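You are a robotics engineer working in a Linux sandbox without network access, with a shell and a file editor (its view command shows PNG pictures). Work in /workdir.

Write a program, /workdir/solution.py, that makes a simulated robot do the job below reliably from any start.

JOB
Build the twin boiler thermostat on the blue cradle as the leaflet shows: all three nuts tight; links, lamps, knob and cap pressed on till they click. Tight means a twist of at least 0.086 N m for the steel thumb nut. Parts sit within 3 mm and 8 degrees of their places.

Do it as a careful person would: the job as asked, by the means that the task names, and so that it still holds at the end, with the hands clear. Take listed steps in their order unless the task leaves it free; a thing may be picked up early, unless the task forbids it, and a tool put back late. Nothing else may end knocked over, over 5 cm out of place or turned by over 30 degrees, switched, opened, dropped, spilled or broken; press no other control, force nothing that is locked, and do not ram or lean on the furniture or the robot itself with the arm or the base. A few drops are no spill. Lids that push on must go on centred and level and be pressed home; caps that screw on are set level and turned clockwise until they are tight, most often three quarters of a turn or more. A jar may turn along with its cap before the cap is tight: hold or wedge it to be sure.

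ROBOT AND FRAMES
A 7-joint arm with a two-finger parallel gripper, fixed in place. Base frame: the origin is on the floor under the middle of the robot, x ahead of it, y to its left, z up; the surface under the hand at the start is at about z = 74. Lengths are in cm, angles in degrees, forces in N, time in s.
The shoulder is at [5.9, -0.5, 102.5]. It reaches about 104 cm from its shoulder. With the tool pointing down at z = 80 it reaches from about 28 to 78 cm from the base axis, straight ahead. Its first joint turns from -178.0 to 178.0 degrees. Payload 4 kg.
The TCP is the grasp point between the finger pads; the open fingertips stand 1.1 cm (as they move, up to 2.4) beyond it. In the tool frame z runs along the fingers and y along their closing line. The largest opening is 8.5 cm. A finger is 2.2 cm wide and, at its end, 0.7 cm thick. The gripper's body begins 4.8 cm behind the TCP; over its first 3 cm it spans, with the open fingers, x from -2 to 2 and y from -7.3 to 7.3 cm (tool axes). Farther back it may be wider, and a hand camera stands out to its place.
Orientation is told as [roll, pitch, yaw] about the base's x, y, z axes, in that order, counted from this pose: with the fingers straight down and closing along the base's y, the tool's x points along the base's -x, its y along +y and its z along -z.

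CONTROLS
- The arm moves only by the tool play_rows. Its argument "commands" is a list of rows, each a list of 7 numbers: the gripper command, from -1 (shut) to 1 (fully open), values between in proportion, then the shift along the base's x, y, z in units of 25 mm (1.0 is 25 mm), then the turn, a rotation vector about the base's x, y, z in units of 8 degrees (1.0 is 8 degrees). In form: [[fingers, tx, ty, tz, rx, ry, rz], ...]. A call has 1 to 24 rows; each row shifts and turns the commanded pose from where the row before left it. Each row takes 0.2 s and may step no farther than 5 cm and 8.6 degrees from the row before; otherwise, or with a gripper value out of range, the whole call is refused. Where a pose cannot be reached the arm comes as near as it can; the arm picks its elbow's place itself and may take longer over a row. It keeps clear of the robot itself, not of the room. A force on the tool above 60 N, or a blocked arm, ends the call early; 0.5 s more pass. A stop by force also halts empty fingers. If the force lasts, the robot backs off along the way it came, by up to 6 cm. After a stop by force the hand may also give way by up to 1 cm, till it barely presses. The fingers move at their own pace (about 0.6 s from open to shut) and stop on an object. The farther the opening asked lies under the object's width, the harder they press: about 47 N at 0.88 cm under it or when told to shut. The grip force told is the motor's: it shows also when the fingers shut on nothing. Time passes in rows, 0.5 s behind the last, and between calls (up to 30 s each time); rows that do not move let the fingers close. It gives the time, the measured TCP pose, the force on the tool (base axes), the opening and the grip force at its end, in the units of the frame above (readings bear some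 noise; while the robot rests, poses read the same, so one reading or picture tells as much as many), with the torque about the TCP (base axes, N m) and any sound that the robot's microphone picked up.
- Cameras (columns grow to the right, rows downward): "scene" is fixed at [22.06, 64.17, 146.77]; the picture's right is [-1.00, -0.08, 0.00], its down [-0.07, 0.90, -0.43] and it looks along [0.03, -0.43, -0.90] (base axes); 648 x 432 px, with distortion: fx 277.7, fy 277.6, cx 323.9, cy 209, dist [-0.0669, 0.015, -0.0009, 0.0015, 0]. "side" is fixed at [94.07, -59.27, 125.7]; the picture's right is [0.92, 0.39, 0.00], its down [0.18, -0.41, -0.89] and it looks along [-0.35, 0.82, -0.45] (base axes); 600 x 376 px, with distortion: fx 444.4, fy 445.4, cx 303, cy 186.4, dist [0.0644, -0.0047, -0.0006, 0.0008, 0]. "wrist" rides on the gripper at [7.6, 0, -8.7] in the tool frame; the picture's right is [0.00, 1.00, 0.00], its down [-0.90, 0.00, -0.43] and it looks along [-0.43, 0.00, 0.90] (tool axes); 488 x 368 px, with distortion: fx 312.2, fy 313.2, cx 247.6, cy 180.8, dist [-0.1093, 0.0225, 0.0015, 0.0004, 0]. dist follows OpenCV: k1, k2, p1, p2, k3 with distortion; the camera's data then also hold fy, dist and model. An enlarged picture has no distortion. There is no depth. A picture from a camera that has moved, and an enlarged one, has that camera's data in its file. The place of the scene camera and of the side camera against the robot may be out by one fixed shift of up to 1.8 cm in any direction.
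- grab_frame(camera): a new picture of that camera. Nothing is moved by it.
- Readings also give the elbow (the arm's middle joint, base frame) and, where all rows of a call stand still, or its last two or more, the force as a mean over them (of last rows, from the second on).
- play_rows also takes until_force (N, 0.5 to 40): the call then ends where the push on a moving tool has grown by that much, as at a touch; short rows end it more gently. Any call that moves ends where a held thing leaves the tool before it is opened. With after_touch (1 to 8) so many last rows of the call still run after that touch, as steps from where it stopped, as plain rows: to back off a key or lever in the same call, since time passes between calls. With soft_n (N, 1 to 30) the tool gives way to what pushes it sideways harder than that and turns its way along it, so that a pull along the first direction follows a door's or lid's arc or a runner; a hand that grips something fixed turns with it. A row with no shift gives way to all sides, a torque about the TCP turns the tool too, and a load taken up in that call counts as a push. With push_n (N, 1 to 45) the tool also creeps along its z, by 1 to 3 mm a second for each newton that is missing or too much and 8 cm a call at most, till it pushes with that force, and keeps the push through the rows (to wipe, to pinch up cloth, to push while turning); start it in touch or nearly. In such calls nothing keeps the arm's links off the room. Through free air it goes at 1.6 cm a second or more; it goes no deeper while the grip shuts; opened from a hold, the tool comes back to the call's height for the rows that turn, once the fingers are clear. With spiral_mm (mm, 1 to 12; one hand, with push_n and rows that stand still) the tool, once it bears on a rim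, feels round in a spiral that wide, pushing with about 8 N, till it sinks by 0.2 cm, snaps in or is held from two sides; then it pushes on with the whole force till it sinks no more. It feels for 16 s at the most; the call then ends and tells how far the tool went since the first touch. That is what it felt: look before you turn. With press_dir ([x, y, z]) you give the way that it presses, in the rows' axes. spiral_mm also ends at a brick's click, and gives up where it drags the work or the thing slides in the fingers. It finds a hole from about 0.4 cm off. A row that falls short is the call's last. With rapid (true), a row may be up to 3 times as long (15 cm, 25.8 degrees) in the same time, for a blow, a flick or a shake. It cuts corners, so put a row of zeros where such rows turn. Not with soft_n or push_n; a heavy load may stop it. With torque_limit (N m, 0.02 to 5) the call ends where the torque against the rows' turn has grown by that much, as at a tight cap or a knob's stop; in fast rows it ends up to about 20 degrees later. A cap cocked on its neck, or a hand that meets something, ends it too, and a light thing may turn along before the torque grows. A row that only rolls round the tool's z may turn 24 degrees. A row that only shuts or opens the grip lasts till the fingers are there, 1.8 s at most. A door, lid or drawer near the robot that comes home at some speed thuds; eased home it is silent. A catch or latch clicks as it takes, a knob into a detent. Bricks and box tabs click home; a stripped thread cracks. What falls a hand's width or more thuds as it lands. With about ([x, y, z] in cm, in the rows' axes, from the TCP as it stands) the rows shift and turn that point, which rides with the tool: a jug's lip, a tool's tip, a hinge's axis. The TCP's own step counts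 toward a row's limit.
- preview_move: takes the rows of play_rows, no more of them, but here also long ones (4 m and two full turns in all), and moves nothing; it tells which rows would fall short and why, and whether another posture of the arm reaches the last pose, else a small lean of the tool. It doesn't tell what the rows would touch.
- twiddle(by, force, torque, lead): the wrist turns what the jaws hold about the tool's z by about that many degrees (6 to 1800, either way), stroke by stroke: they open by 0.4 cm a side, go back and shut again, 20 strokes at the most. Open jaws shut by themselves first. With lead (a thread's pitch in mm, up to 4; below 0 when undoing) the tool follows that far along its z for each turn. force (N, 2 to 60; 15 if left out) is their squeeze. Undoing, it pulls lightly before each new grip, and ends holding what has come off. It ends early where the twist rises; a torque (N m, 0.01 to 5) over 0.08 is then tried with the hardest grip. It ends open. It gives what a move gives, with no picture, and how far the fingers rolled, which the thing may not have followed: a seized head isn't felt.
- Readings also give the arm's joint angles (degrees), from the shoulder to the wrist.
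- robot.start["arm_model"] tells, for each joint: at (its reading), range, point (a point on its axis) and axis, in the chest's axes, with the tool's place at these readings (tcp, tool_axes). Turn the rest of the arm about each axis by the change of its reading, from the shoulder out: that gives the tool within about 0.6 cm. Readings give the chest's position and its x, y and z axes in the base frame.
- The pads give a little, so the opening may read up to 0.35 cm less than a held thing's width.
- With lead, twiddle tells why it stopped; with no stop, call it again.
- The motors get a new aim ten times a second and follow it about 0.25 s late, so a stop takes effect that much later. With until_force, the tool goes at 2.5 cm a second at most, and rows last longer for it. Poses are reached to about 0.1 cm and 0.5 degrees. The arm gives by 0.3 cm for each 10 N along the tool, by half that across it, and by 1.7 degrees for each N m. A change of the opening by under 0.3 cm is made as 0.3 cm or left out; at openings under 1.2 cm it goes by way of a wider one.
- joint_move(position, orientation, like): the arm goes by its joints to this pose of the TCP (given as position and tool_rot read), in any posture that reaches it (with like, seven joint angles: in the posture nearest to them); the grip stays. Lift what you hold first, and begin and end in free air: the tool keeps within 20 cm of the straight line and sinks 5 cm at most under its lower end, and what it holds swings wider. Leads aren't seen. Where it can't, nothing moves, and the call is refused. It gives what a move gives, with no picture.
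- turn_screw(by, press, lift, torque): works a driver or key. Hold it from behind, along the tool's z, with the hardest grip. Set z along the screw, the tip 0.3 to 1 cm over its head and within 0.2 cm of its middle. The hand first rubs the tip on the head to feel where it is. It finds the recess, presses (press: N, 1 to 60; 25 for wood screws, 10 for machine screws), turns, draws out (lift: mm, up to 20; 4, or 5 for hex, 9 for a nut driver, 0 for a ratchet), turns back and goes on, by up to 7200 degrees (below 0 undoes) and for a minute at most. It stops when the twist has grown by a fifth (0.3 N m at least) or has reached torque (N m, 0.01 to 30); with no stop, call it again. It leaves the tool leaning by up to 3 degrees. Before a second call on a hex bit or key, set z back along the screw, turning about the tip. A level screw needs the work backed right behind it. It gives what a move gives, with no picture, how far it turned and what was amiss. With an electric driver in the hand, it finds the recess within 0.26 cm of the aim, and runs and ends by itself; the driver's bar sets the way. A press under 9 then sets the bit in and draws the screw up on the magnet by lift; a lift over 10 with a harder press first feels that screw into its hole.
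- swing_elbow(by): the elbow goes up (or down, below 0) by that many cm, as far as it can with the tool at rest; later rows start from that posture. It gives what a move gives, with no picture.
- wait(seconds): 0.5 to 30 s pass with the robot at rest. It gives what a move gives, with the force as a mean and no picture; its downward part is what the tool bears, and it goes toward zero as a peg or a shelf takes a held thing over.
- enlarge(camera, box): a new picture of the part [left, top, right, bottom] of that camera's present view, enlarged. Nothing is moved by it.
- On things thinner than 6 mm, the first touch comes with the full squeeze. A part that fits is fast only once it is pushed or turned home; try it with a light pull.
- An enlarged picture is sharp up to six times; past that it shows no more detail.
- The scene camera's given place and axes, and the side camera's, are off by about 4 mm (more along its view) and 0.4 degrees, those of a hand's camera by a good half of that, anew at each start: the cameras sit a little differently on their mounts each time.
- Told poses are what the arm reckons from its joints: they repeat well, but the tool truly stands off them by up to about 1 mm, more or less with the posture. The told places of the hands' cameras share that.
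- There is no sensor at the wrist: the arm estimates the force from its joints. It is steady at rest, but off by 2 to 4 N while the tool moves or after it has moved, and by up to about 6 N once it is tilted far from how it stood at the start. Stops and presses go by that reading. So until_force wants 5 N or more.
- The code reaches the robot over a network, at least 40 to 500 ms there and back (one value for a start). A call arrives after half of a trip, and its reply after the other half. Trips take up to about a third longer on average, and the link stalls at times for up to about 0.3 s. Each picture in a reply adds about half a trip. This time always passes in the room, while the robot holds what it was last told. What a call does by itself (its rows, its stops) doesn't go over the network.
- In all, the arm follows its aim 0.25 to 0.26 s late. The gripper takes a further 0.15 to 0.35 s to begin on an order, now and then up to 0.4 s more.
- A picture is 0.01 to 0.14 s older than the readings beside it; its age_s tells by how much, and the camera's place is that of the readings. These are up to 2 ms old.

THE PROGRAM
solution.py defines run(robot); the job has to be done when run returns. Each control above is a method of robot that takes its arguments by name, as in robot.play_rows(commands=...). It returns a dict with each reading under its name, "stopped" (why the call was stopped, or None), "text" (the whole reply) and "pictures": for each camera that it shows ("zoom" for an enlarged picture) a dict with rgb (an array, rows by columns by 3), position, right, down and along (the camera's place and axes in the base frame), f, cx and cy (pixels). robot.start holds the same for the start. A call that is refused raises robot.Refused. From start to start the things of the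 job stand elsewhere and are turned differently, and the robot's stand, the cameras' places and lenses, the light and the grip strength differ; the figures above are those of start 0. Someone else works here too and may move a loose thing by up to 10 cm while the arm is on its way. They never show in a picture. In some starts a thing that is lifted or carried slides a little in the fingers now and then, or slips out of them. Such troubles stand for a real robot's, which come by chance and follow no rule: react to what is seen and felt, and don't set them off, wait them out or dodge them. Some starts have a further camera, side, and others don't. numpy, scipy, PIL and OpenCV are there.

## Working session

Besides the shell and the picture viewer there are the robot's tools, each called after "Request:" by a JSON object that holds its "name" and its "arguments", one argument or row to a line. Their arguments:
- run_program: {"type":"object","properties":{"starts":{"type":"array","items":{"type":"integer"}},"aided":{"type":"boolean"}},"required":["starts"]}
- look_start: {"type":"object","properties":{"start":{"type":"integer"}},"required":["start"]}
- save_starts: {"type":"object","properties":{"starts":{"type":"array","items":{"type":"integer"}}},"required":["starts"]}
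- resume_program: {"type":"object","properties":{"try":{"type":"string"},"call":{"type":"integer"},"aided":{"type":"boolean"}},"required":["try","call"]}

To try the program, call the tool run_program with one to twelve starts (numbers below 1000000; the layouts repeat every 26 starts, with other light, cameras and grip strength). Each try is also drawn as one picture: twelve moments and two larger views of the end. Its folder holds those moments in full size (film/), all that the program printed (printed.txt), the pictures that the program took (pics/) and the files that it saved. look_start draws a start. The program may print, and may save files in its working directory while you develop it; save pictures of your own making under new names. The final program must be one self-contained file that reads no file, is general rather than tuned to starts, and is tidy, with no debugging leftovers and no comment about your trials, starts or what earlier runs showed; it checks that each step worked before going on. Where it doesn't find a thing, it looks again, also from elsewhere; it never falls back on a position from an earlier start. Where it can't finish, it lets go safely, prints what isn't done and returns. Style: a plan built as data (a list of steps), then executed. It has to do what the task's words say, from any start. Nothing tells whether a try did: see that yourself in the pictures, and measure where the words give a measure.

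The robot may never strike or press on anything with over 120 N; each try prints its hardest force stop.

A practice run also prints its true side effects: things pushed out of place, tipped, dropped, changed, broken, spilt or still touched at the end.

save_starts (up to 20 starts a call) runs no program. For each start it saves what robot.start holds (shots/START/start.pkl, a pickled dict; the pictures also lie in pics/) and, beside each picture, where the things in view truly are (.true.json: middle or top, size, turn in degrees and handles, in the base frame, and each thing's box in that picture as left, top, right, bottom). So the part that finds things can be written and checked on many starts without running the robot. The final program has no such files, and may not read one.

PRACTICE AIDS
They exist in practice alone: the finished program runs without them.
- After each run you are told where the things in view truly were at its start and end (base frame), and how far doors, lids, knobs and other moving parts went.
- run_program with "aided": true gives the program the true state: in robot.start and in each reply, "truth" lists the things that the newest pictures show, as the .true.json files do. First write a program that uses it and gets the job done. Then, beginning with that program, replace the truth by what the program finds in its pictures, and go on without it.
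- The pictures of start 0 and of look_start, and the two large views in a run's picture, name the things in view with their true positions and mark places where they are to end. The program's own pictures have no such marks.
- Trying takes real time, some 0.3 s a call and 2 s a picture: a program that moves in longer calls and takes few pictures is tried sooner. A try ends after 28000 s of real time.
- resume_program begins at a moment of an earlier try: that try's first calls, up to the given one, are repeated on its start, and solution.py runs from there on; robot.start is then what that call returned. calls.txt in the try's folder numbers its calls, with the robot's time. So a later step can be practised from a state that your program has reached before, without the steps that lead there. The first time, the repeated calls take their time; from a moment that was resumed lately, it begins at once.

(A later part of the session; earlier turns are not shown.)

```bash
cd /workdir; cat dev/xlib.py dev_common.py mont.py; cat dev/ba.py
```

```text
import numpy as np, cv2, pickle, time
from scipy.spatial.transform import Rotation as Rot
R0=np.diag([-1.,1,-1])
def rpy2R(r): return Rot.from_euler('xyz',r,degrees=True).as_matrix()@R0
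def R2rpy(R): return Rot.from_matrix(R@R0).as_euler('xyz',degrees=True)
def rv(v): return Rot.from_rotvec(v).as_matrix()
def logR(R): return Rot.from_matrix(R).as_rotvec()
def Rz(d): return rv([0,0,np.radians(d)])
CAMP=np.array([7.6,0,-8.7]); a_=np.radians(25.45)
CAMR=np.array([[0,1,0],[-np.cos(a_),0,-np.sin(a_)],[-np.sin(a_),0,np.cos(a_)]])
class Kin:
    def __init__(s,start):
        m=start['arm_model']; C=np.array(start['chest axes']).T; c=np.array(start['chest position'])
        s.q0=np.array(m['at']); s.rng=np.array(m['range'])
        s.pt=np.array(m['point'])@C.T+c; s.ax=np.array(m['axis'])@C.T; s.ax/=np.linalg.norm(s.ax,axis=1)[:,None]
        s.p=np.array(start['position']); s.R=rpy2R(start['tool_rot'])
    def fk(s,q):
        R=np.eye(3); t=np.zeros(3); P=[];A=[]
        for i in range(7):
            P.append(R@s.pt[i]+t); A.append(R@s.ax[i])
            r=rv(s.ax[i]*np.radians(q[i]-s.q0[i])); t=t+R@(s.pt[i]-r@s.pt[i]); R=R@r
        return R@s.p+t,R@s.R,np.array(P),np.array(A)
    def ik(s,p,R):
        az=np.degrees(np.arctan2(p[1],p[0]-6)); best=None
        for j7 in(-120,0,120):
          for j3 in (0,):
            q=np.array([az,35,j3,70,0,75,j7],float)
            for it in range(80):
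                pp,RR,P,A=s.fk(q); e=np.r_[p-pp,20*logR(R@RR.T)]
                J=np.vstack([np.cross(A,pp-P).T,20*A.T])
                Ji=J.T@np.linalg.inv(J@J.T+1*np.eye(6)); g=np.zeros(7); g[2]=-q[2]*.2; g[6]=-np.sign(q[6])*max(0,abs(q[6])-150)*.5
                dq=np.degrees(Ji@e)+(g-Ji@J@g)*(it<60); dq*=min(1,20/(np.abs(dq).max()+1e-9))
                q=np.clip(q+dq,s.rng[:,0]+3,s.rng[:,1]-3)
            c=np.linalg.norm(e)*100+abs(q[2])*.1
            if best is None or c<best[0]: best=(c,q,np.linalg.norm(e))
        return best[1],best[2]
class X:
    def __init__(s,robot):
        s.r=robot; s.last=robot.start; s.k=Kin(robot.start) if 'arm_model' in robot.start else None; s.g=1.; s.log=[]
    def pose(s): return np.array(s.last['position']),rpy2R(s.last['tool_rot'])
    def rep(s,r,tag=''):
        s.last=r; open('log.txt','a').write(' '.join(map(str,(tag,'t',r['t'],r['position'],r['tool_rot'],'F',r['wrist_force'],'w',r['width'],r['grip_force'],'q',r['joint angles'],r['stopped'],r.get('sound',''))))+'\n')
    def line(s,p,R=None,step=3.,ang=7.,**kw):
        p0,Ra=s.pose(); R=Ra if R is None else R
        d=np.array(p)-p0; w=np.degrees(logR(R@Ra.T)); n=int(max(1,np.ceil(np.linalg.norm(d)/step),np.ceil(np.linalg.norm(w)/ang)))
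        rows=[[s.g,*(d/n/2.5),*(w/n/8)]]*n
        for i in range(0,n,24):
            s.rep(s.r.play_rows(commands=[[float(v) for v in r] for r in rows[i:i+24]],**kw),'line')
            if s.last['stopped']: break
        return s.last
    def grip(s,w):
        s.g=float(np.clip(w/8.5*2-1,-1,1)); s.rep(s.r.play_rows(commands=[[s.g,0,0,0,0,0,0]]),'grip'); return s.last
    def jm(s,p,R):
        q,e=s.k.ik(np.array(p),R)
        if e>.3: print('unreach',p,e); return False
        try: s.rep(s.r.joint_move(position=[float(v) for v in p],orientation=[float(v) for v in R2rpy(R)],like=[float(v) for v in q]),'jm %s'%np.round(q))
        except s.r.Refused as ex: print('refused',ex); return False
        return True
    def view(s,P,az,off,d,high=100):
        # camera looks towards azimuth az, off degrees from straight down
        R=Rz(az)@rv([0,-np.radians(off-25.45),0])@R0
        p=np.array(P)-d*(R@CAMR[2])-R@CAMP
        if s.k.ik(p,R)[1]>.3: print('unreach',P,az,off); return False
        p0,Ra=s.pose()
        if np.linalg.norm(p-p0)>.5 or np.linalg.norm(logR(R@Ra.T))>.05:
            if p0[2]<high-1: s.line([p0[0],p0[1],high])
            hp=np.array([p[0],p[1],max(high,p[2])])
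            if not s.jm(hp,R): return False
            s.line(p,R)
        return True
    def shot(s,name,cam='wrist',P=None,size=None,box=None):
        if P is None and box is None:
            r=s.r.grab_frame(camera=cam); pic=r['pictures'][cam]
        else:
            if box is None:
                if cam=='wrist':
                    p,R=s.pose(); c=CAMR@(R.T@(np.array(P)-p)-CAMP)
                else:
                    q=s.r.start['pictures'][cam]; c=np.array([q['right'],q['down'],q['along']])@(np.array(P)-q['position'])
                q=s.r.start['pictures'][cam]; H,W=q['rgb'].shape[:2]
                x=c[:2]/c[2]; r2=x@x; x=x*(1+q['dist'][0]*r2+q['dist'][1]*r2*r2)
                u,v=q['f']*x+[q['cx'],q['cy']]; hw=max(W/12,size/2*q['f']/c[2]); hw=min(hw,W/2-1); hh=hw*H/W
                u=np.clip(u,hw,W-hw); v=np.clip(v,hh,H-hh)
                box=[float(u-hw),float(v-hh),float(u+hw),float(v+hh)]
            r=s.r.enlarge(camera=cam,box=box); pic=r['pictures']['zoom']
        pic=dict(pic); pic['tcp']=s.last['position']; pic['rot']=s.last['tool_rot']; pic['width']=s.last['width']; pic['truth']=r.get('truth'); pic['cam']=cam; pic['q']=s.last['joint angles']
        pickle.dump(pic,open(name+'.pkl','wb')); cv2.imwrite(name+'.png',pic['rgb'][...,::-1])
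        return pic
import numpy as np, cv2
def proj(p, X):
    X=np.asarray(X,float)-np.array(p['position'])
    R=np.array([p['right'],p['down'],p['along']])
    c=X@R.T
    x=c[...,0]/c[...,2]; y=c[...,1]/c[...,2]
    if 'dist' in p:
        k1,k2,p1,p2,k3=p['dist']; r2=x*x+y*y; s=1+k1*r2+k2*r2*r2
        x,y=x*s+2*p1*x*y+p2*(r2+2*x*x), y*s+p1*(r2+2*y*y)+2*p2*x*y
    return np.stack([p['f']*x+p['cx'],p.get('fy',p['f'])*y+p['cy']],-1)
def montage(ims,cols,path='/workdir/v.png',scale=1):
    h=max(i.shape[0] for i in ims); w=max(i.shape[1] for i in ims)
    rows=(len(ims)+cols-1)//cols
    M=np.zeros((rows*h,cols*w,3),np.uint8)
    for k,i in enumerate(ims):
        M[k//cols*h:k//cols*h+i.shape[0],k%cols*w:k%cols*w+i.shape[1]]=i
    if scale!=1: M=cv2.resize(M,None,fx=scale,fy=scale,interpolation=cv2.INTER_AREA if scale<1 else cv2.INTER_CUBIC)
    cv2.imwrite(path,M)
import pickle
from scipy.spatial.transform import Rotation as Rot
def load(f): return pickle.load(open(f if f.endswith('.pkl') else f+'.pkl','rb'))
def rectify(p,O,ea,eb,ra,rb,s=40,grid=1.,gain=1.,lab=1):
    a,b=np.meshgrid(np.arange(ra[0],ra[1],1/s),np.arange(rb[1],rb[0],-1/s))
    X=np.array(O)+a[...,None]*np.array(ea)+b[...,None]*np.array(eb)
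    uv=proj(p,X).astype(np.float32)
    im=cv2.remap(p['rgb'][...,::-1].copy(),uv[...,0],uv[...,1],cv2.INTER_CUBIC)
    im=(255*(im/255.)**(1/gain)).astype(np.uint8); o=im.copy()
    for k in np.arange(np.ceil(ra[0]/grid)*grid,ra[1],grid):
        x=int(round((k-ra[0])*s)); cv2.line(o,(x,0),(x,im.shape[0]),(255,255,0),1)
    for k in np.arange(np.ceil(rb[0]/grid)*grid,rb[1],grid):
        y=int(round((rb[1]-k)*s)); cv2.line(o,(0,y),(im.shape[1],y),(255,255,0),1)
    im=cv2.addWeighted(im,.7,o,.3,0)
    for k in np.arange(np.ceil(ra[0]/lab)*lab,ra[1],lab): cv2.putText(im,'%g'%k,(int((k-ra[0])*s)+1,11),0,.38,(0,255,255),1)
    for k in np.arange(np.ceil(rb[0]/lab)*lab,rb[1],lab): cv2.putText(im,'%g'%k,(1,int((rb[1]-k)*s)-1),0,.38,(0,255,255),1)
    return im
def toolR(p): return Rot.from_euler('xyz',p['rot'],degrees=True).as_matrix()@np.diag([-1.,1,-1])
import sys,glob
from dev_common import *
cols=int(sys.argv[1]); fs=[]
for g in sys.argv[2:]: fs+=sorted(glob.glob(g))
ims=[]
for f in fs:
    im=cv2.imread(f); cv2.putText(im,f.split('/')[-1][:-4],(3,14),0,.5,(0,255,255),1); ims.append(im)
montage(ims,cols)
import sys,glob,pickle,json
from dev_common import load,montage,toolR
exec(open('/workdir/src/a_geometry.py').read()); exec(open('/workdir/src/c_vision.py').read())
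def camT(p):
    R=np.array([p['right'],p['down'],p['along']]).T; u,_,v=np.linalg.svd(R); return pose(u@v,p['position'])
def dT(d): return pose(cv2.Rodrigues(np.radians(np.array(d[3:],float)))[0],d[:3])
def overlay(s,things,gain=1.6,others=True):
    im=(255*(s.rgb[...,::-1]/255.)**(1/gain)).astype(np.uint8).copy()
    for sh,T in things:
        o=outline(sh,T,s,[t for t in things if t[0] is not sh] if others else [],700)
        for u,v in np.round(o.pixels).astype(int): im[v,u]=(255,255,0)
        for u,v in np.round(o.pixels).astype(int): im[v,min(u+1,im.shape[1]-1)]=(255,255,0)
    return im
def bundle(build,P,T,files,eye=None,fix=(),sig=.1,vs=(.04,.04),sched=((2,8),(2,4),(1,5),(1,3),(0,4),(0,3),(0,2),(0,2)),freeeye=False,tsig=(1,1,.05,.1,.1,10),show=None,gain=1.6,cols=4,each=False,quiet=False):
    P=dict(P); names=[k for k in P if k not in fix]; P0=dict(P)
    pics=[load(f) for f in files]; keys=[tuple(p['tcp'])+((i,) if each else ()) for i,p in enumerate(pics)]; ks=sorted(set(keys)); g=[ks.index(k) for k in keys]
    eye=np.zeros(6) if eye is None else np.array(eye,float); V=np.zeros((len(ks),6)); d=np.zeros(6); x=np.zeros(len(names))
    S=[Sight(p,camT(p)) for p in pics]; n=len(names)
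    def Tof(d): return moved(spun(T,d[3:],T[:3,3]),d[:3])
    for it,(lv,w) in enumerate(sched):
        sh=build(P); D=np.array([(build({**P,k:P[k]+1e-4}).edges[:,:2]-sh.edges[:,:2])/1e-4 for k in names]).reshape(n,len(sh.edges),2,3)
        rows=[];res=[];wt=[]; Tc=Tof(d)
        for p,s,k in zip(pics,S,g):
            s.camera=camT(p)@dT(eye)@dT(V[k]); o=outline(sh,Tc,s,[],900)
            if len(o.points)<5: continue
            r,st=nearest_peaks(s.profiles(o.pixels,o.normals,2*w+1,lv),w); r=r*2**lv
            J=np.zeros((len(r),n+12+6*len(ks)))
            if n: J[:,:n]=np.einsum('pij,ij->ip',D[:,o.edge,0]*(1-o.share)[:,None]+D[:,o.edge,1]*o.share[:,None],o.slopes@Tc[:3,:3])
            J[:,n:n+3]=o.slopes; J[:,n+3:n+6]=np.radians(np.cross(o.points-Tc[:3,3],o.slopes))
            Jc=-np.c_[o.slopes@s.camera[:3,:3],np.radians(np.cross(o.points-s.eye,o.slopes))@s.camera[:3,:3]]
            J[:,n+6:n+12]=Jc; J[:,n+12+6*k:n+18+6*k]=Jc
            rows.append(J); res.append(r); wt.append(st**2*o.weight)
        J=np.vstack(rows); r=np.concatenate(res); wt=np.concatenate(wt)
        pri=1/np.r_[np.full(n,sig),tsig,[.25]*3+[.25]*3 if freeeye else [1e-5]*6,np.tile([vs[0]]*3+[vs[1]]*3,len(ks))]**2
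        cur=np.r_[x,d,eye if freeeye else np.zeros(6),V.ravel()]; st=np.zeros(len(cur)); c=max(.7,w*2**lv*.35)
        for _ in range(6):
            W=wt/(1+((r-J@st)/c)**2)/c**2*.5; H=(J*W[:,None]).T@J+np.diag(pri); st=np.linalg.solve(H,J.T@(W*r)-pri*cur)
        x+=st[:n]; d+=st[n:n+6]; eye+=st[n+6:n+12]; V+=st[n+12:].reshape(-1,6)
        for k,v in zip(names,x): P[k]=P0[k]+v
    sd=np.sqrt(np.diag(np.linalg.inv(H))); e=np.abs(r-J@st)
    if not quiet: print('med err %.2f inl %.2f'%(np.median(e[wt>.1]),np.mean((e<1)&(wt>.04))),'pose',np.round(Tof(d)[:3,3],2),np.round(d[3:],2),np.round(eye,3) if freeeye else '')
    if not quiet: print('   ',' '.join('%s=%.3f%s'%(k,P[k],'?' if s>.012 else '') for k,s in zip(names,sd)))
    for p,s,k in zip(pics,S,g): s.camera=camT(p)@dT(eye)@dT(V[k])
    sh=build(P); ims=[overlay(S[i],[(sh,Tof(d))],gain) for i in (show if show is not None else range(len(S)))]
    if ims: montage(ims,cols)
    return P,Tof(d),eye,ims,S
def G(*pats): return [f for p in pats for f in sorted(glob.glob('/workdir/runs/'+p+'.pkl'))]
def place(x,y,z,yaw): return shift(x,y,z)@turn(Z,yaw)
```

```bash
cd /workdir; cat dev/parts.py; cat dev/x3.py; ls runs; ls runs/005_start2 runs/006_start2 runs/007_start2 | grep -v png | tr '\n' ' '; ls shots/0 shots/0/pics
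```

```text
exec(open('dev/ba.py').read())
EYE=[-.06,.005,.42,.11,.07,-.24]
def gland(p):
    al=lambda s:s.placed(shift(z=p['h']/2)@turn(Y,90))
    return Shape([block('k',p['f'],p['w'],(0,p['h']),.05),al(rod('k',[(p['b2'],-p['bl']),(p['br'],-p['bl']+p['bc']),(p['br'],0)])),al(rod('k',[(p['hr'],0),(p['hr'],p['hl'])],sides=6,phase=30)),al(rod('k',[(p['dr'],.5),(p['dr'],p['d1']),(p['d2'],p['dl'])]))])
def term(p):
    S=[block('w',p['a'],p['b'],(0,p['h']),p['bv'])];M=[]
    for s in(-1,1):
        S+=[rod('b',[(p['pr'],1.),(p['pr'],p['ph']-p['pc']),(p['pt'],p['ph'])],(0,s*p['py']))]
        M+=[mark(circle(p['sr'],p['h']+p['sz'],(0,s*p['sy'])))]
        for y in(-1,0,1): M+=[mark(apply(shift(s*p['a'],y*p['hy'],p['hz'])@turn(Y,90),circle(p['hr'],0)),s*X)]
    return Shape(S,M)
def link(p): return Shape([block('o',p['a'],p['b'],(0,p['h']),p['bv'])])
def nut(p): return Shape([rod('s',[(p['r']-p['c'],0),(p['r'],p['c']),(p['r'],p['h']-p['c']),(p['r']-p['c'],p['h'])])],[mark(circle(p['hr'],p['h']-p['d'])),mark(circle(p['r2'],p['h']-.02))])
def knob(p): return Shape([rod('b',[(p['sr'],0),(p['sr'],p['sh'])],sides=28),rod('b',[(p['r'],0.1),(p['r'],p['h']-p['c']),(p['r2'],p['h'])])],[mark(circle(p['hr'],p['h']))])
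def cap(p): return Shape([rod('b',[(p['r'],0),(p['r'],p['h']-p['c']),(p['r2'],p['h'])])],[mark(circle(p['r2'],p['h']))])
def thermo(p):
    return Shape([block('p',p['a'],p['b'],(0,p['h']),p['bv']),block('s',p['ta'],p['tb'],(p['t0'],p['t1']),.04),rod('c',[(p['b2'],-p['bl']),(p['br'],-p['bl']+p['bc']),(p['br'],.1)]),
      rod('b',[(p['ur'],2),(p['ur'],p['uh']-.06),(p['ur']-.06,p['uh'])]),rod('b',[(p['sr'],2),(p['sr'],p['sh']-p['sc']),(p['s2'],p['sh'])])]+[block('b',(x*p['k0'],x*p['k1']),p['kw'],(p['kz']-.04,p['kz']+.04)) for x in(-1,1)])
def sleeve(p): return Shape([rod('b',[(p['r']-p['c'],0),(p['r'],p['c']),(p['r'],p['l']+.1)]),rod('b',[(p['hr'],p['l']),(p['hr'],p['h']-.04),(p['hr']-.045,p['h'])],sides=6)],[mark(circle(p['o'],p['h'],sides=6)),mark(circle(p['i'],p['h']-p['d'],sides=6))])
def bar(p): return Shape([block('b',p['a'],p['b'],(0,p['h']))],[mark(circle(p['r'],p['h'],(s*p['x'],0))) for s in(-1,1)]+[mark(circle(p['c'],p['h']))])
def back(f,uv,z):
    p=load('runs/'+f); return Sight(p,camT(p)@dT(EYE)).on_level(np.array(uv,float),z)
def lying(tip,top,L0,up):
    z=unit(top-tip); o=tip+z*L0
    return pose(np.array([Z,np.cross(z,Z),z]).T,o) if up=='x' else pose(np.array([np.cross(Z,z),Z,z]).T,o)
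SC=((3,4),(2,5),(2,3),(1,4),(1,3),(0,4),(0,3),(0,3),(0,2),(0,2))

def go(n,b,P,T,F,show,sc=SC[3:],pre=SC[:4],sig=.05,vs=(.025,.02),**k):
    r=bundle(b,P,T,F,eye=EYE,sched=pre,fix=P,show=[],vs=(.03,.03),tsig=k.get('tsig',(1,1,.05,.1,.1,10)),quiet=True); print(n,end=' ')
    r=bundle(b,P,r[1],F,eye=EYE,sched=sc,show=show,vs=vs,sig=sig,**k); out.extend(r[3]); return r
out=[]; c='006_start2/'
def run(robot):
    x=X(robot); t0=time.time(); A=np.array
    sd=robot.start['pictures']['side']; c=sd['position']
    P=A([58.,-8,100]); d=P-c; d/=np.linalg.norm(d); print('side',c,d)
    # tool z perpendicular to the view
    h=np.cross(d,[0,0,1]); h/=np.linalg.norm(h); z=np.cross(d,h); z*=-np.sign(z[2])
    for nm,xx in (('x',d),('y',h)):
        R=np.array([xx,np.cross(z,xx),z]).T
        x.jm(P+z*6,R)
        for w in ((8.5,6.5,4.5,3,1.8,0) if nm=='x' else (8.5,2)):
            x.grip(w); x.grip(w)
            x.shot(f'grip{nm}_{w}',cam='side',P=P+z*2,size=26)
            if nm=='x': x.shot(f'gripw_{w}',box=[0,184,488,368]) if w>4 else x.shot(f'gripw_{w}',box=[140,195,356,358])
        x.shot(f'arm{nm}',cam='side',P=P-z*8,size=60)
    x.grip(8.5)
    for nm,P,size,vs in (('hood',A([65.5,21,78]),24,((-135,0),(25,40),(-45,50))),('lamp',A([17.5,67.5,83]),10,((-135,0),(45,55),(135,50))),('slv',A([33.6,20.7,78.5]),8,((-100,10),)),('bar',A([4.2,53.8,74.4]),11,((-60,10),(20,40)))):
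        for az,off in vs:
            if x.view(P,az,off,24):
                x.shot(f'{nm}_{az}_{off}',P=P,size=size)
                if nm=='hood':
                    for k in (-1,1): x.shot(f'{nm}_{az}_{off}_{k}',P=P+k*A([3.8,-3.8,0])+[0,0,1],size=13)
                if nm=='slv': x.shot('slvtop',P=P+[0,0,1.6],size=4)
    if x.view(A([62,52,88.]),45,50,36):
        x.shot('leaf')
        for i in range(4):
            for j in range(3): x.shot(f'leaf_{j}{i}',box=[50+i*95,20+j*95,50+i*95+130,20+j*95+98])
    for k,P in enumerate((A([25,55,74.]),A([45,35,74.]),A([60,12,74.]))):
        if x.view(P,[-45,-45,-45][k],20,52): x.shot(f'wide{k}')
    # motion semantics
    x.jm(A([40,25,100.]),Rz(-45)@R0); x.grip(0)
    x.line([36,27,80.],Rz(-45)@R0)
    for i in range(3): x.rep(robot.play_rows(commands=[[-1,0,0,0,0,0,0]]),'zero')
    for i in range(4): x.rep(robot.play_rows(commands=[[-1,0.008,0,0,0,0,0]]),'x+.02')
    for i in range(3): x.line([36,27,80.],Rz(-45)@R0)
    x.line([36,27,75.],step=.25,until_force=6); print(x.last['text'])
    x.rep(robot.wait(seconds=.5),'wait')
    x.rep(robot.play_rows(commands=[[-1,0,0,0,0,0,0]]*8,push_n=20),'push'); print(x.last['text'])
    x.rep(robot.play_rows(commands=[[-1,0,0,0,0,0,0]]),'zero')
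    x.rep(robot.play_rows(commands=[[-1,0,0,.4,0,0,0]]),'up1')
    x.line([36,27,90.])
    print('real',time.time()-t0)
002_start1
004_start1
005_start2
006_start2
007_start2
runs/005_start2: calls.txt cradle_-135_0.pkl cradle_-45_35.pkl cradle_135_35.pkl cradle_25_45.pkl film hood_-135_0.pkl hood_-45_35.pkl hood_25_45.pkl pics plate_-135_0.pkl plate_-45_35.pkl plate_135_35.pkl printed.txt rack_-135_0.pkl rack_135_35.pkl rack_25_45.pkl solution.py top0.pkl  runs/006_start2: A_-110_50.pkl A_-135_0.pkl A_-45_55.pkl A_135_50.pkl B_-110_50.pkl B_-135_0.pkl B_-45_55.pkl B_135_50.pkl B_25_62.pkl bar_149_50.pkl bar_149_50z.pkl calls.txt cap_-110_50.pkl cap_-135_0.pkl cap_-45_55.pkl cap_135_50.pkl cap_25_62.pkl ctl_-100_0.pkl ctl_-100_0z.pkl ctl_-10_45.pkl ctl_-10_45z.pkl ctl_170_40.pkl ctl_170_40z.pkl ctl_80_55.pkl ctl_80_55z.pkl film gland_-110_50.pkl gland_-135_0.pkl gland_-45_55.pkl gland_135_50.pkl gland_25_62.pkl knob_-110_50.pkl knob_-135_0.pkl knob_-45_55.pkl knob_135_50.pkl knob_25_62.pkl lim_-164_0.pkl lim_-164_0z.pkl lim_-50_45.pkl lim_-50_45z.pkl lim_106_40.pkl lim_106_40z.pkl lim_16_55.pkl lim_16_55z.pkl link_-110_50.pkl link_-135_0.pkl link_-45_55.pkl link_135_50.pkl log.txt nut_-110_50.pkl nut_-135_0.pkl nut_-45_55.pkl nut_135_50.pkl pics plate_0.pkl plate_0_0.pkl plate_0_1.pkl plate_0_2.pkl plate_0_3.pkl plate_1.pkl plate_1_0.pkl plate_1_1.pkl plate_1_2.pkl plate_1_3.pkl plate_2.pkl plate_2_0.pkl plate_2_1.pkl plate_2_2.pkl plate_2_3.pkl plate_4.pkl plate_4_0.pkl plate_4_1.pkl plate_4_2.pkl plate_4_3.pkl printed.txt slv_-45_55.pkl slv_-45_55z.pkl slv_110_60.pkl slv_110_60z.pkl solution.py stud_0_0.pkl stud_0_1.pkl stud_0_2.pkl stud_1_0.pkl stud_1_1.pkl stud_1_2.pkl stud_2_0.pkl stud_2_1.pkl stud_2_2.pkl stud_4_0.pkl stud_4_1.pkl stud_4_2.pkl term_-110_50.pkl term_-135_0.pkl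 term_-45_55.pkl term_135_50.pkl  runs/007_start2: armx.pkl army.pkl bar_-60_10.pkl calls.txt film gripw_0.pkl gripw_1.8.pkl gripw_3.pkl gripw_4.5.pkl gripw_6.5.pkl gripw_8.5.pkl gripx_0.pkl gripx_1.8.pkl gripx_3.pkl gripx_4.5.pkl gripx_6.5.pkl gripx_8.5.pkl gripy_2.pkl gripy_8.5.pkl hood_-135_0.pkl hood_-135_0_-1.pkl hood_-135_0_1.pkl hood_-45_50.pkl hood_-45_50_-1.pkl hood_-45_50_1.pkl hood_25_40.pkl hood_25_40_-1.pkl hood_25_40_1.pkl lamp_-135_0.pkl lamp_135_50.pkl lamp_45_55.pkl leaf.pkl leaf_00.pkl leaf_01.pkl leaf_02.pkl leaf_03.pkl leaf_10.pkl leaf_11.pkl leaf_12.pkl leaf_13.pkl leaf_20.pkl leaf_21.pkl leaf_22.pkl leaf_23.pkl log.txt pics printed.txt slv_-100_10.pkl slvtop.pkl solution.py wide1.pkl wide2.pkl shots/0:
pics
start.pkl

shots/0/pics:
000_scene.json
000_scene.png
000_scene.true.json
000_side.json
000_side.png
000_side.true.json
000_wrist.json
000_wrist.png
000_wrist.true.json
```

View /workdir/start0/pics/000_scene.png

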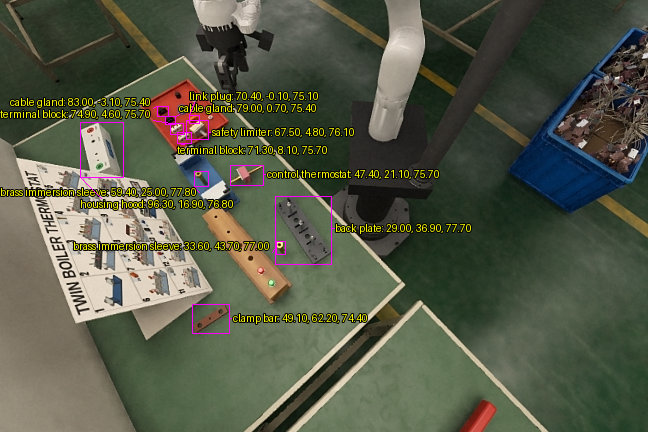

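View /workdir/start0/pics/000_side.png

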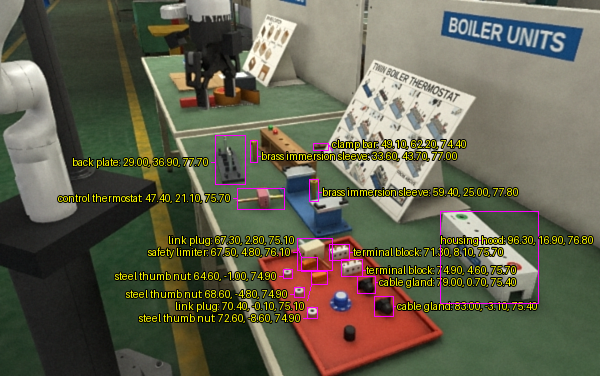

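```bash
cd /workdir; python3 mont.py 4 'runs/007_start2/leaf_*.png'; python3 -c "
import cv2
im=cv2.imread('v.png'); print(im.shape)"; cat shots/0/pics/000_side.true.json | head -60
```

```text
(1116, 1952, 3)
{"time_s": 0.0, "things": [{"name": "back plate", "centre": [29.0, 36.9, 77.7], "size": [20.4, 5.8, 7.4], "yaw": 128.0, "tilt": 0, "foot_top_z": [74.0, 81.4], "box": [215, 135, 245, 184]}, {"name": "brass immersion sleeve", "centre": [59.4, 25.0, 77.8], "size": [2.0, 1.7, 6.1], "yaw": -51.0, "tilt": 0, "foot_top_z": [74.8, 80.9], "box": [309, 179, 318, 201]}, {"name": "brass immersion sleeve", "centre": [33.6, 43.7, 77.0], "size": [2.0, 1.7, 6.1], "yaw": -80.0, "tilt": 0, "foot_top_z": [74.0, 80.1], "box": [250, 140, 257, 162]}, {"name": "control thermostat", "centre": [47.4, 21.1, 75.7], "size": [3.4, 4.3, 11.0], "yaw": -171.0, "tilt": 90, "foot_top_z": [74.0, 77.4], "box": [237, 188, 284, 209]}, {"name": "safety limiter", "centre": [67.5, 4.8, 76.1], "size": [3.4, 4.3, 10.9], "yaw": 144.0, "tilt": 90, "foot_top_z": [74.4, 77.8], "box": [297, 238, 332, 270]}, {"name": "clamp bar", "centre": [49.1, 62.2, 74.4], "size": [8.8, 2.0, 0.8], "yaw": 39.0, "tilt": 0, "foot_top_z": [74.0, 74.8], "box": [313, 143, 328, 150]}, {"name": "terminal block", "centre": [71.3, 8.1, 75.7], "size": [1.4, 3.6, 2.6], "yaw": -44.0, "tilt": 0, "foot_top_z": [74.4, 77.0], "box": [329, 244, 349, 260]}, {"name": "cable gland", "centre": [79.0, 0.7, 75.4], "size": [2.7, 3.0, 2.0], "yaw": -44.0, "tilt": 0, "foot_top_z": [74.4, 76.4], "box": [357, 276, 375, 293]}, {"name": "terminal block", "centre": [74.9, 4.6, 75.7], "size": [1.4, 3.6, 2.6], "yaw": -44.0, "tilt": 0, "foot_top_z": [74.4, 77.0], "box": [341, 259, 362, 276]}, {"name": "cable gland", "centre": [83.0, -3.1, 75.4], "size": [2.7, 3.0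, 2.0], "yaw": -44.0, "tilt": 0, "foot_top_z": [74.4, 76.4], "box": [374, 296, 393, 316]}, {"name": "housing hood", "centre": [96.3, 16.9, 76.8], "size": [20.4, 5.8, 5.6], "yaw": -55.0, "tilt": 0, "foot_top_z": [74.0, 79.6], "box": [440, 211, 538, 303]}, {"name": "link plug", "centre": [67.3, 2.8, 75.1], "size": [1.1, 2.6, 1.5], "yaw": -36.0, "tilt": 0, "foot_top_z": [74.4, 75.9], "box": [301, 257, 317, 271]}, {"name": "link plug", "centre": [70.4, -0.1, 75.1], "size": [1.1, 2.6, 1.5], "yaw": -44.0, "tilt": 0, "foot_top_z": [74.4, 75.9], "box": [311, 271, 327, 284]}, {"name": "steel thumb nut", "centre": [64.6, -1.0, 74.9], "size": [1.6, 1.6, 1.0], "yaw": -44.0, "tilt": 0, "foot_top_z": [74.4, 75.4], "box": [283, 269, 292, 278]}, {"name": "steel thumb nut", "centre": [68.6, -4.8, 74.9], "size": [1.6, 1.6, 1.0], "yaw": -44.0, "tilt": 0, "foot_top_z": [74.4, 75.4], "box": [294, 287, 304, 297]}, {"name": "steel thumb nut", "centre": [72.6, -8.6, 74.9], "size": [1.6, 1.6, 1.0], "yaw": -44.0, "tilt": 0, "foot_top_z": [74.4, 75.4], "box": [307, 307, 317, 318]}]}
```

View /workdir/v.png

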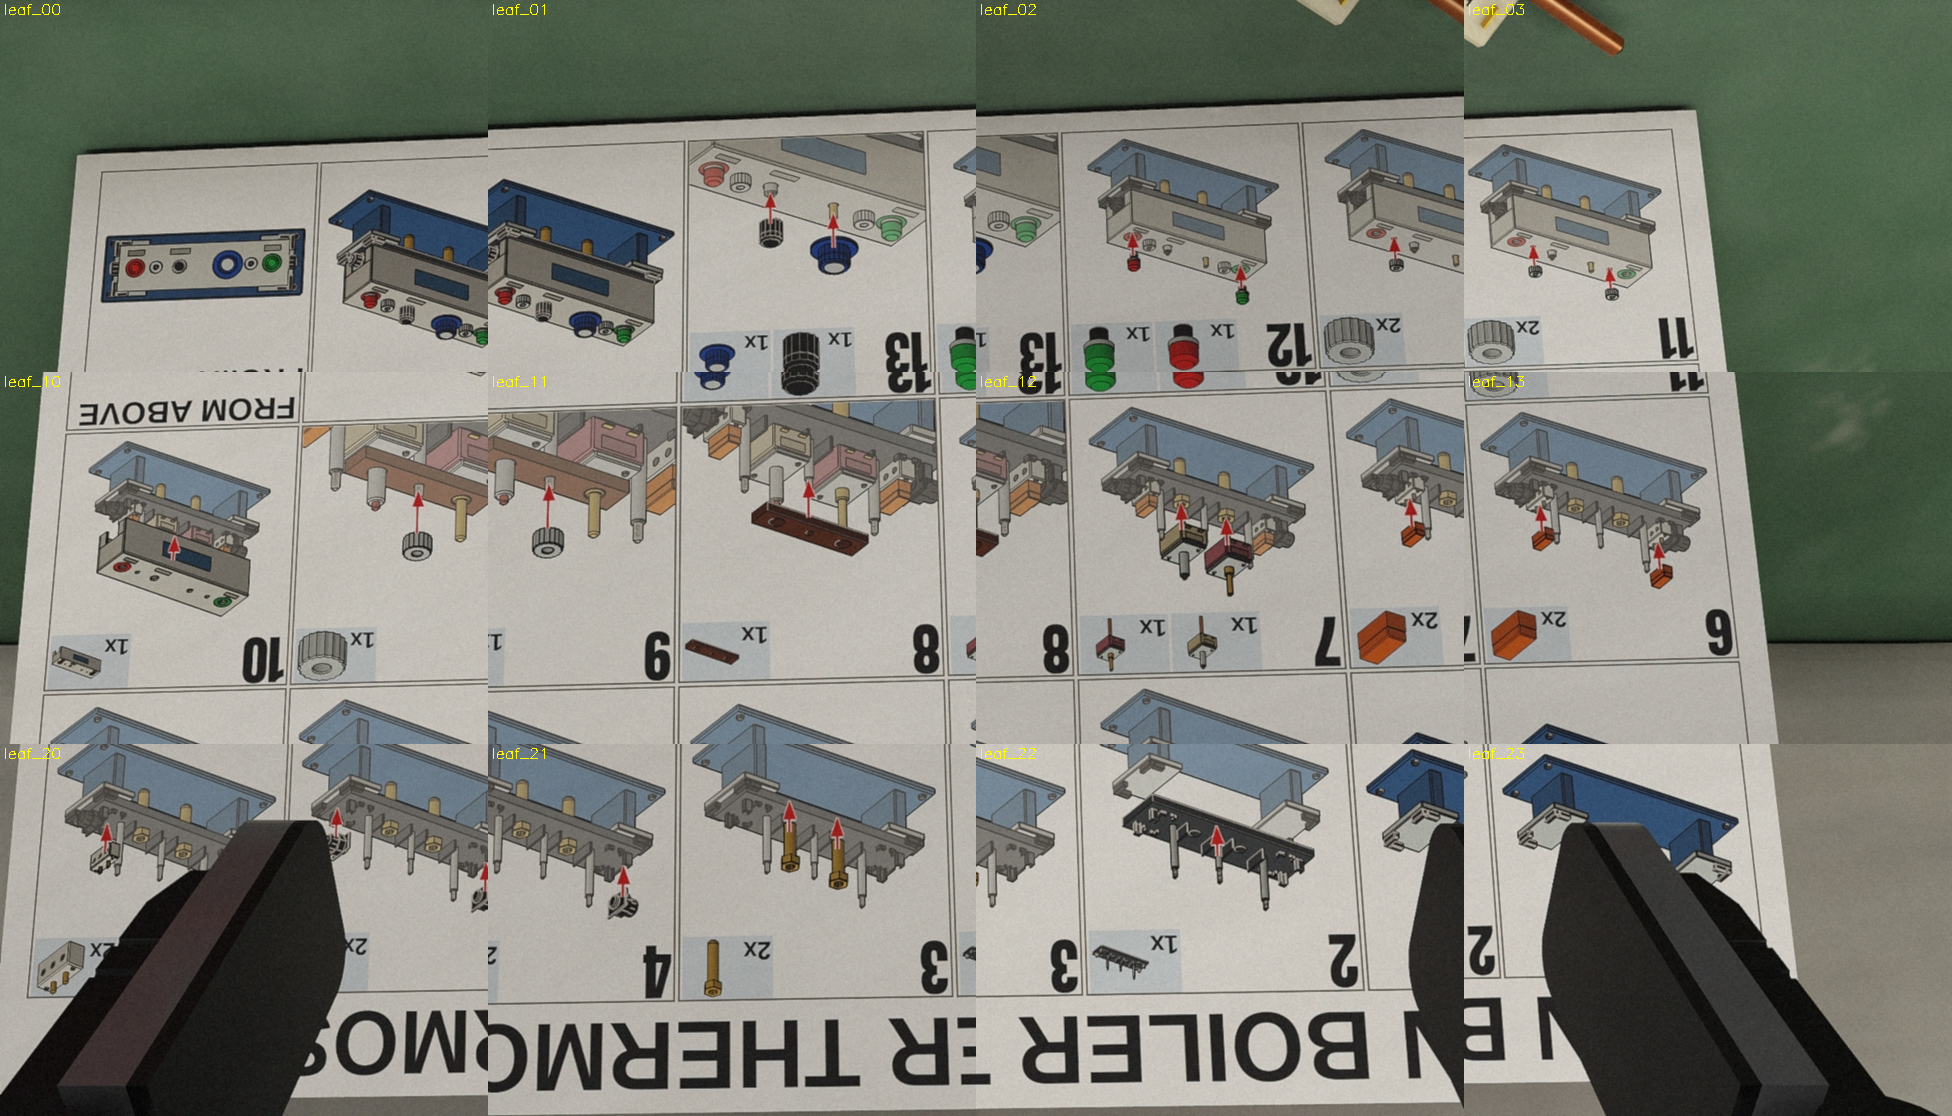

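```bash
cd /workdir; python3 mont.py 4 runs/007_start2/wide1.png runs/007_start2/wide2.png runs/006_start2/A_-135_0.png runs/006_start2/B_-135_0.png runs/006_start2/ctl_-100_0.png runs/006_start2/lim_-164_0.png runs/005_start2/plate_-135_0.png runs/005_start2/cradle_-135_0.png runs/007_start2/hood_-135_0.png runs/005_start2/rack_-135_0.png runs/007_start2/slv_-100_10.png runs/007_start2/gripw_1.8.png
```

```text
(no output)
```

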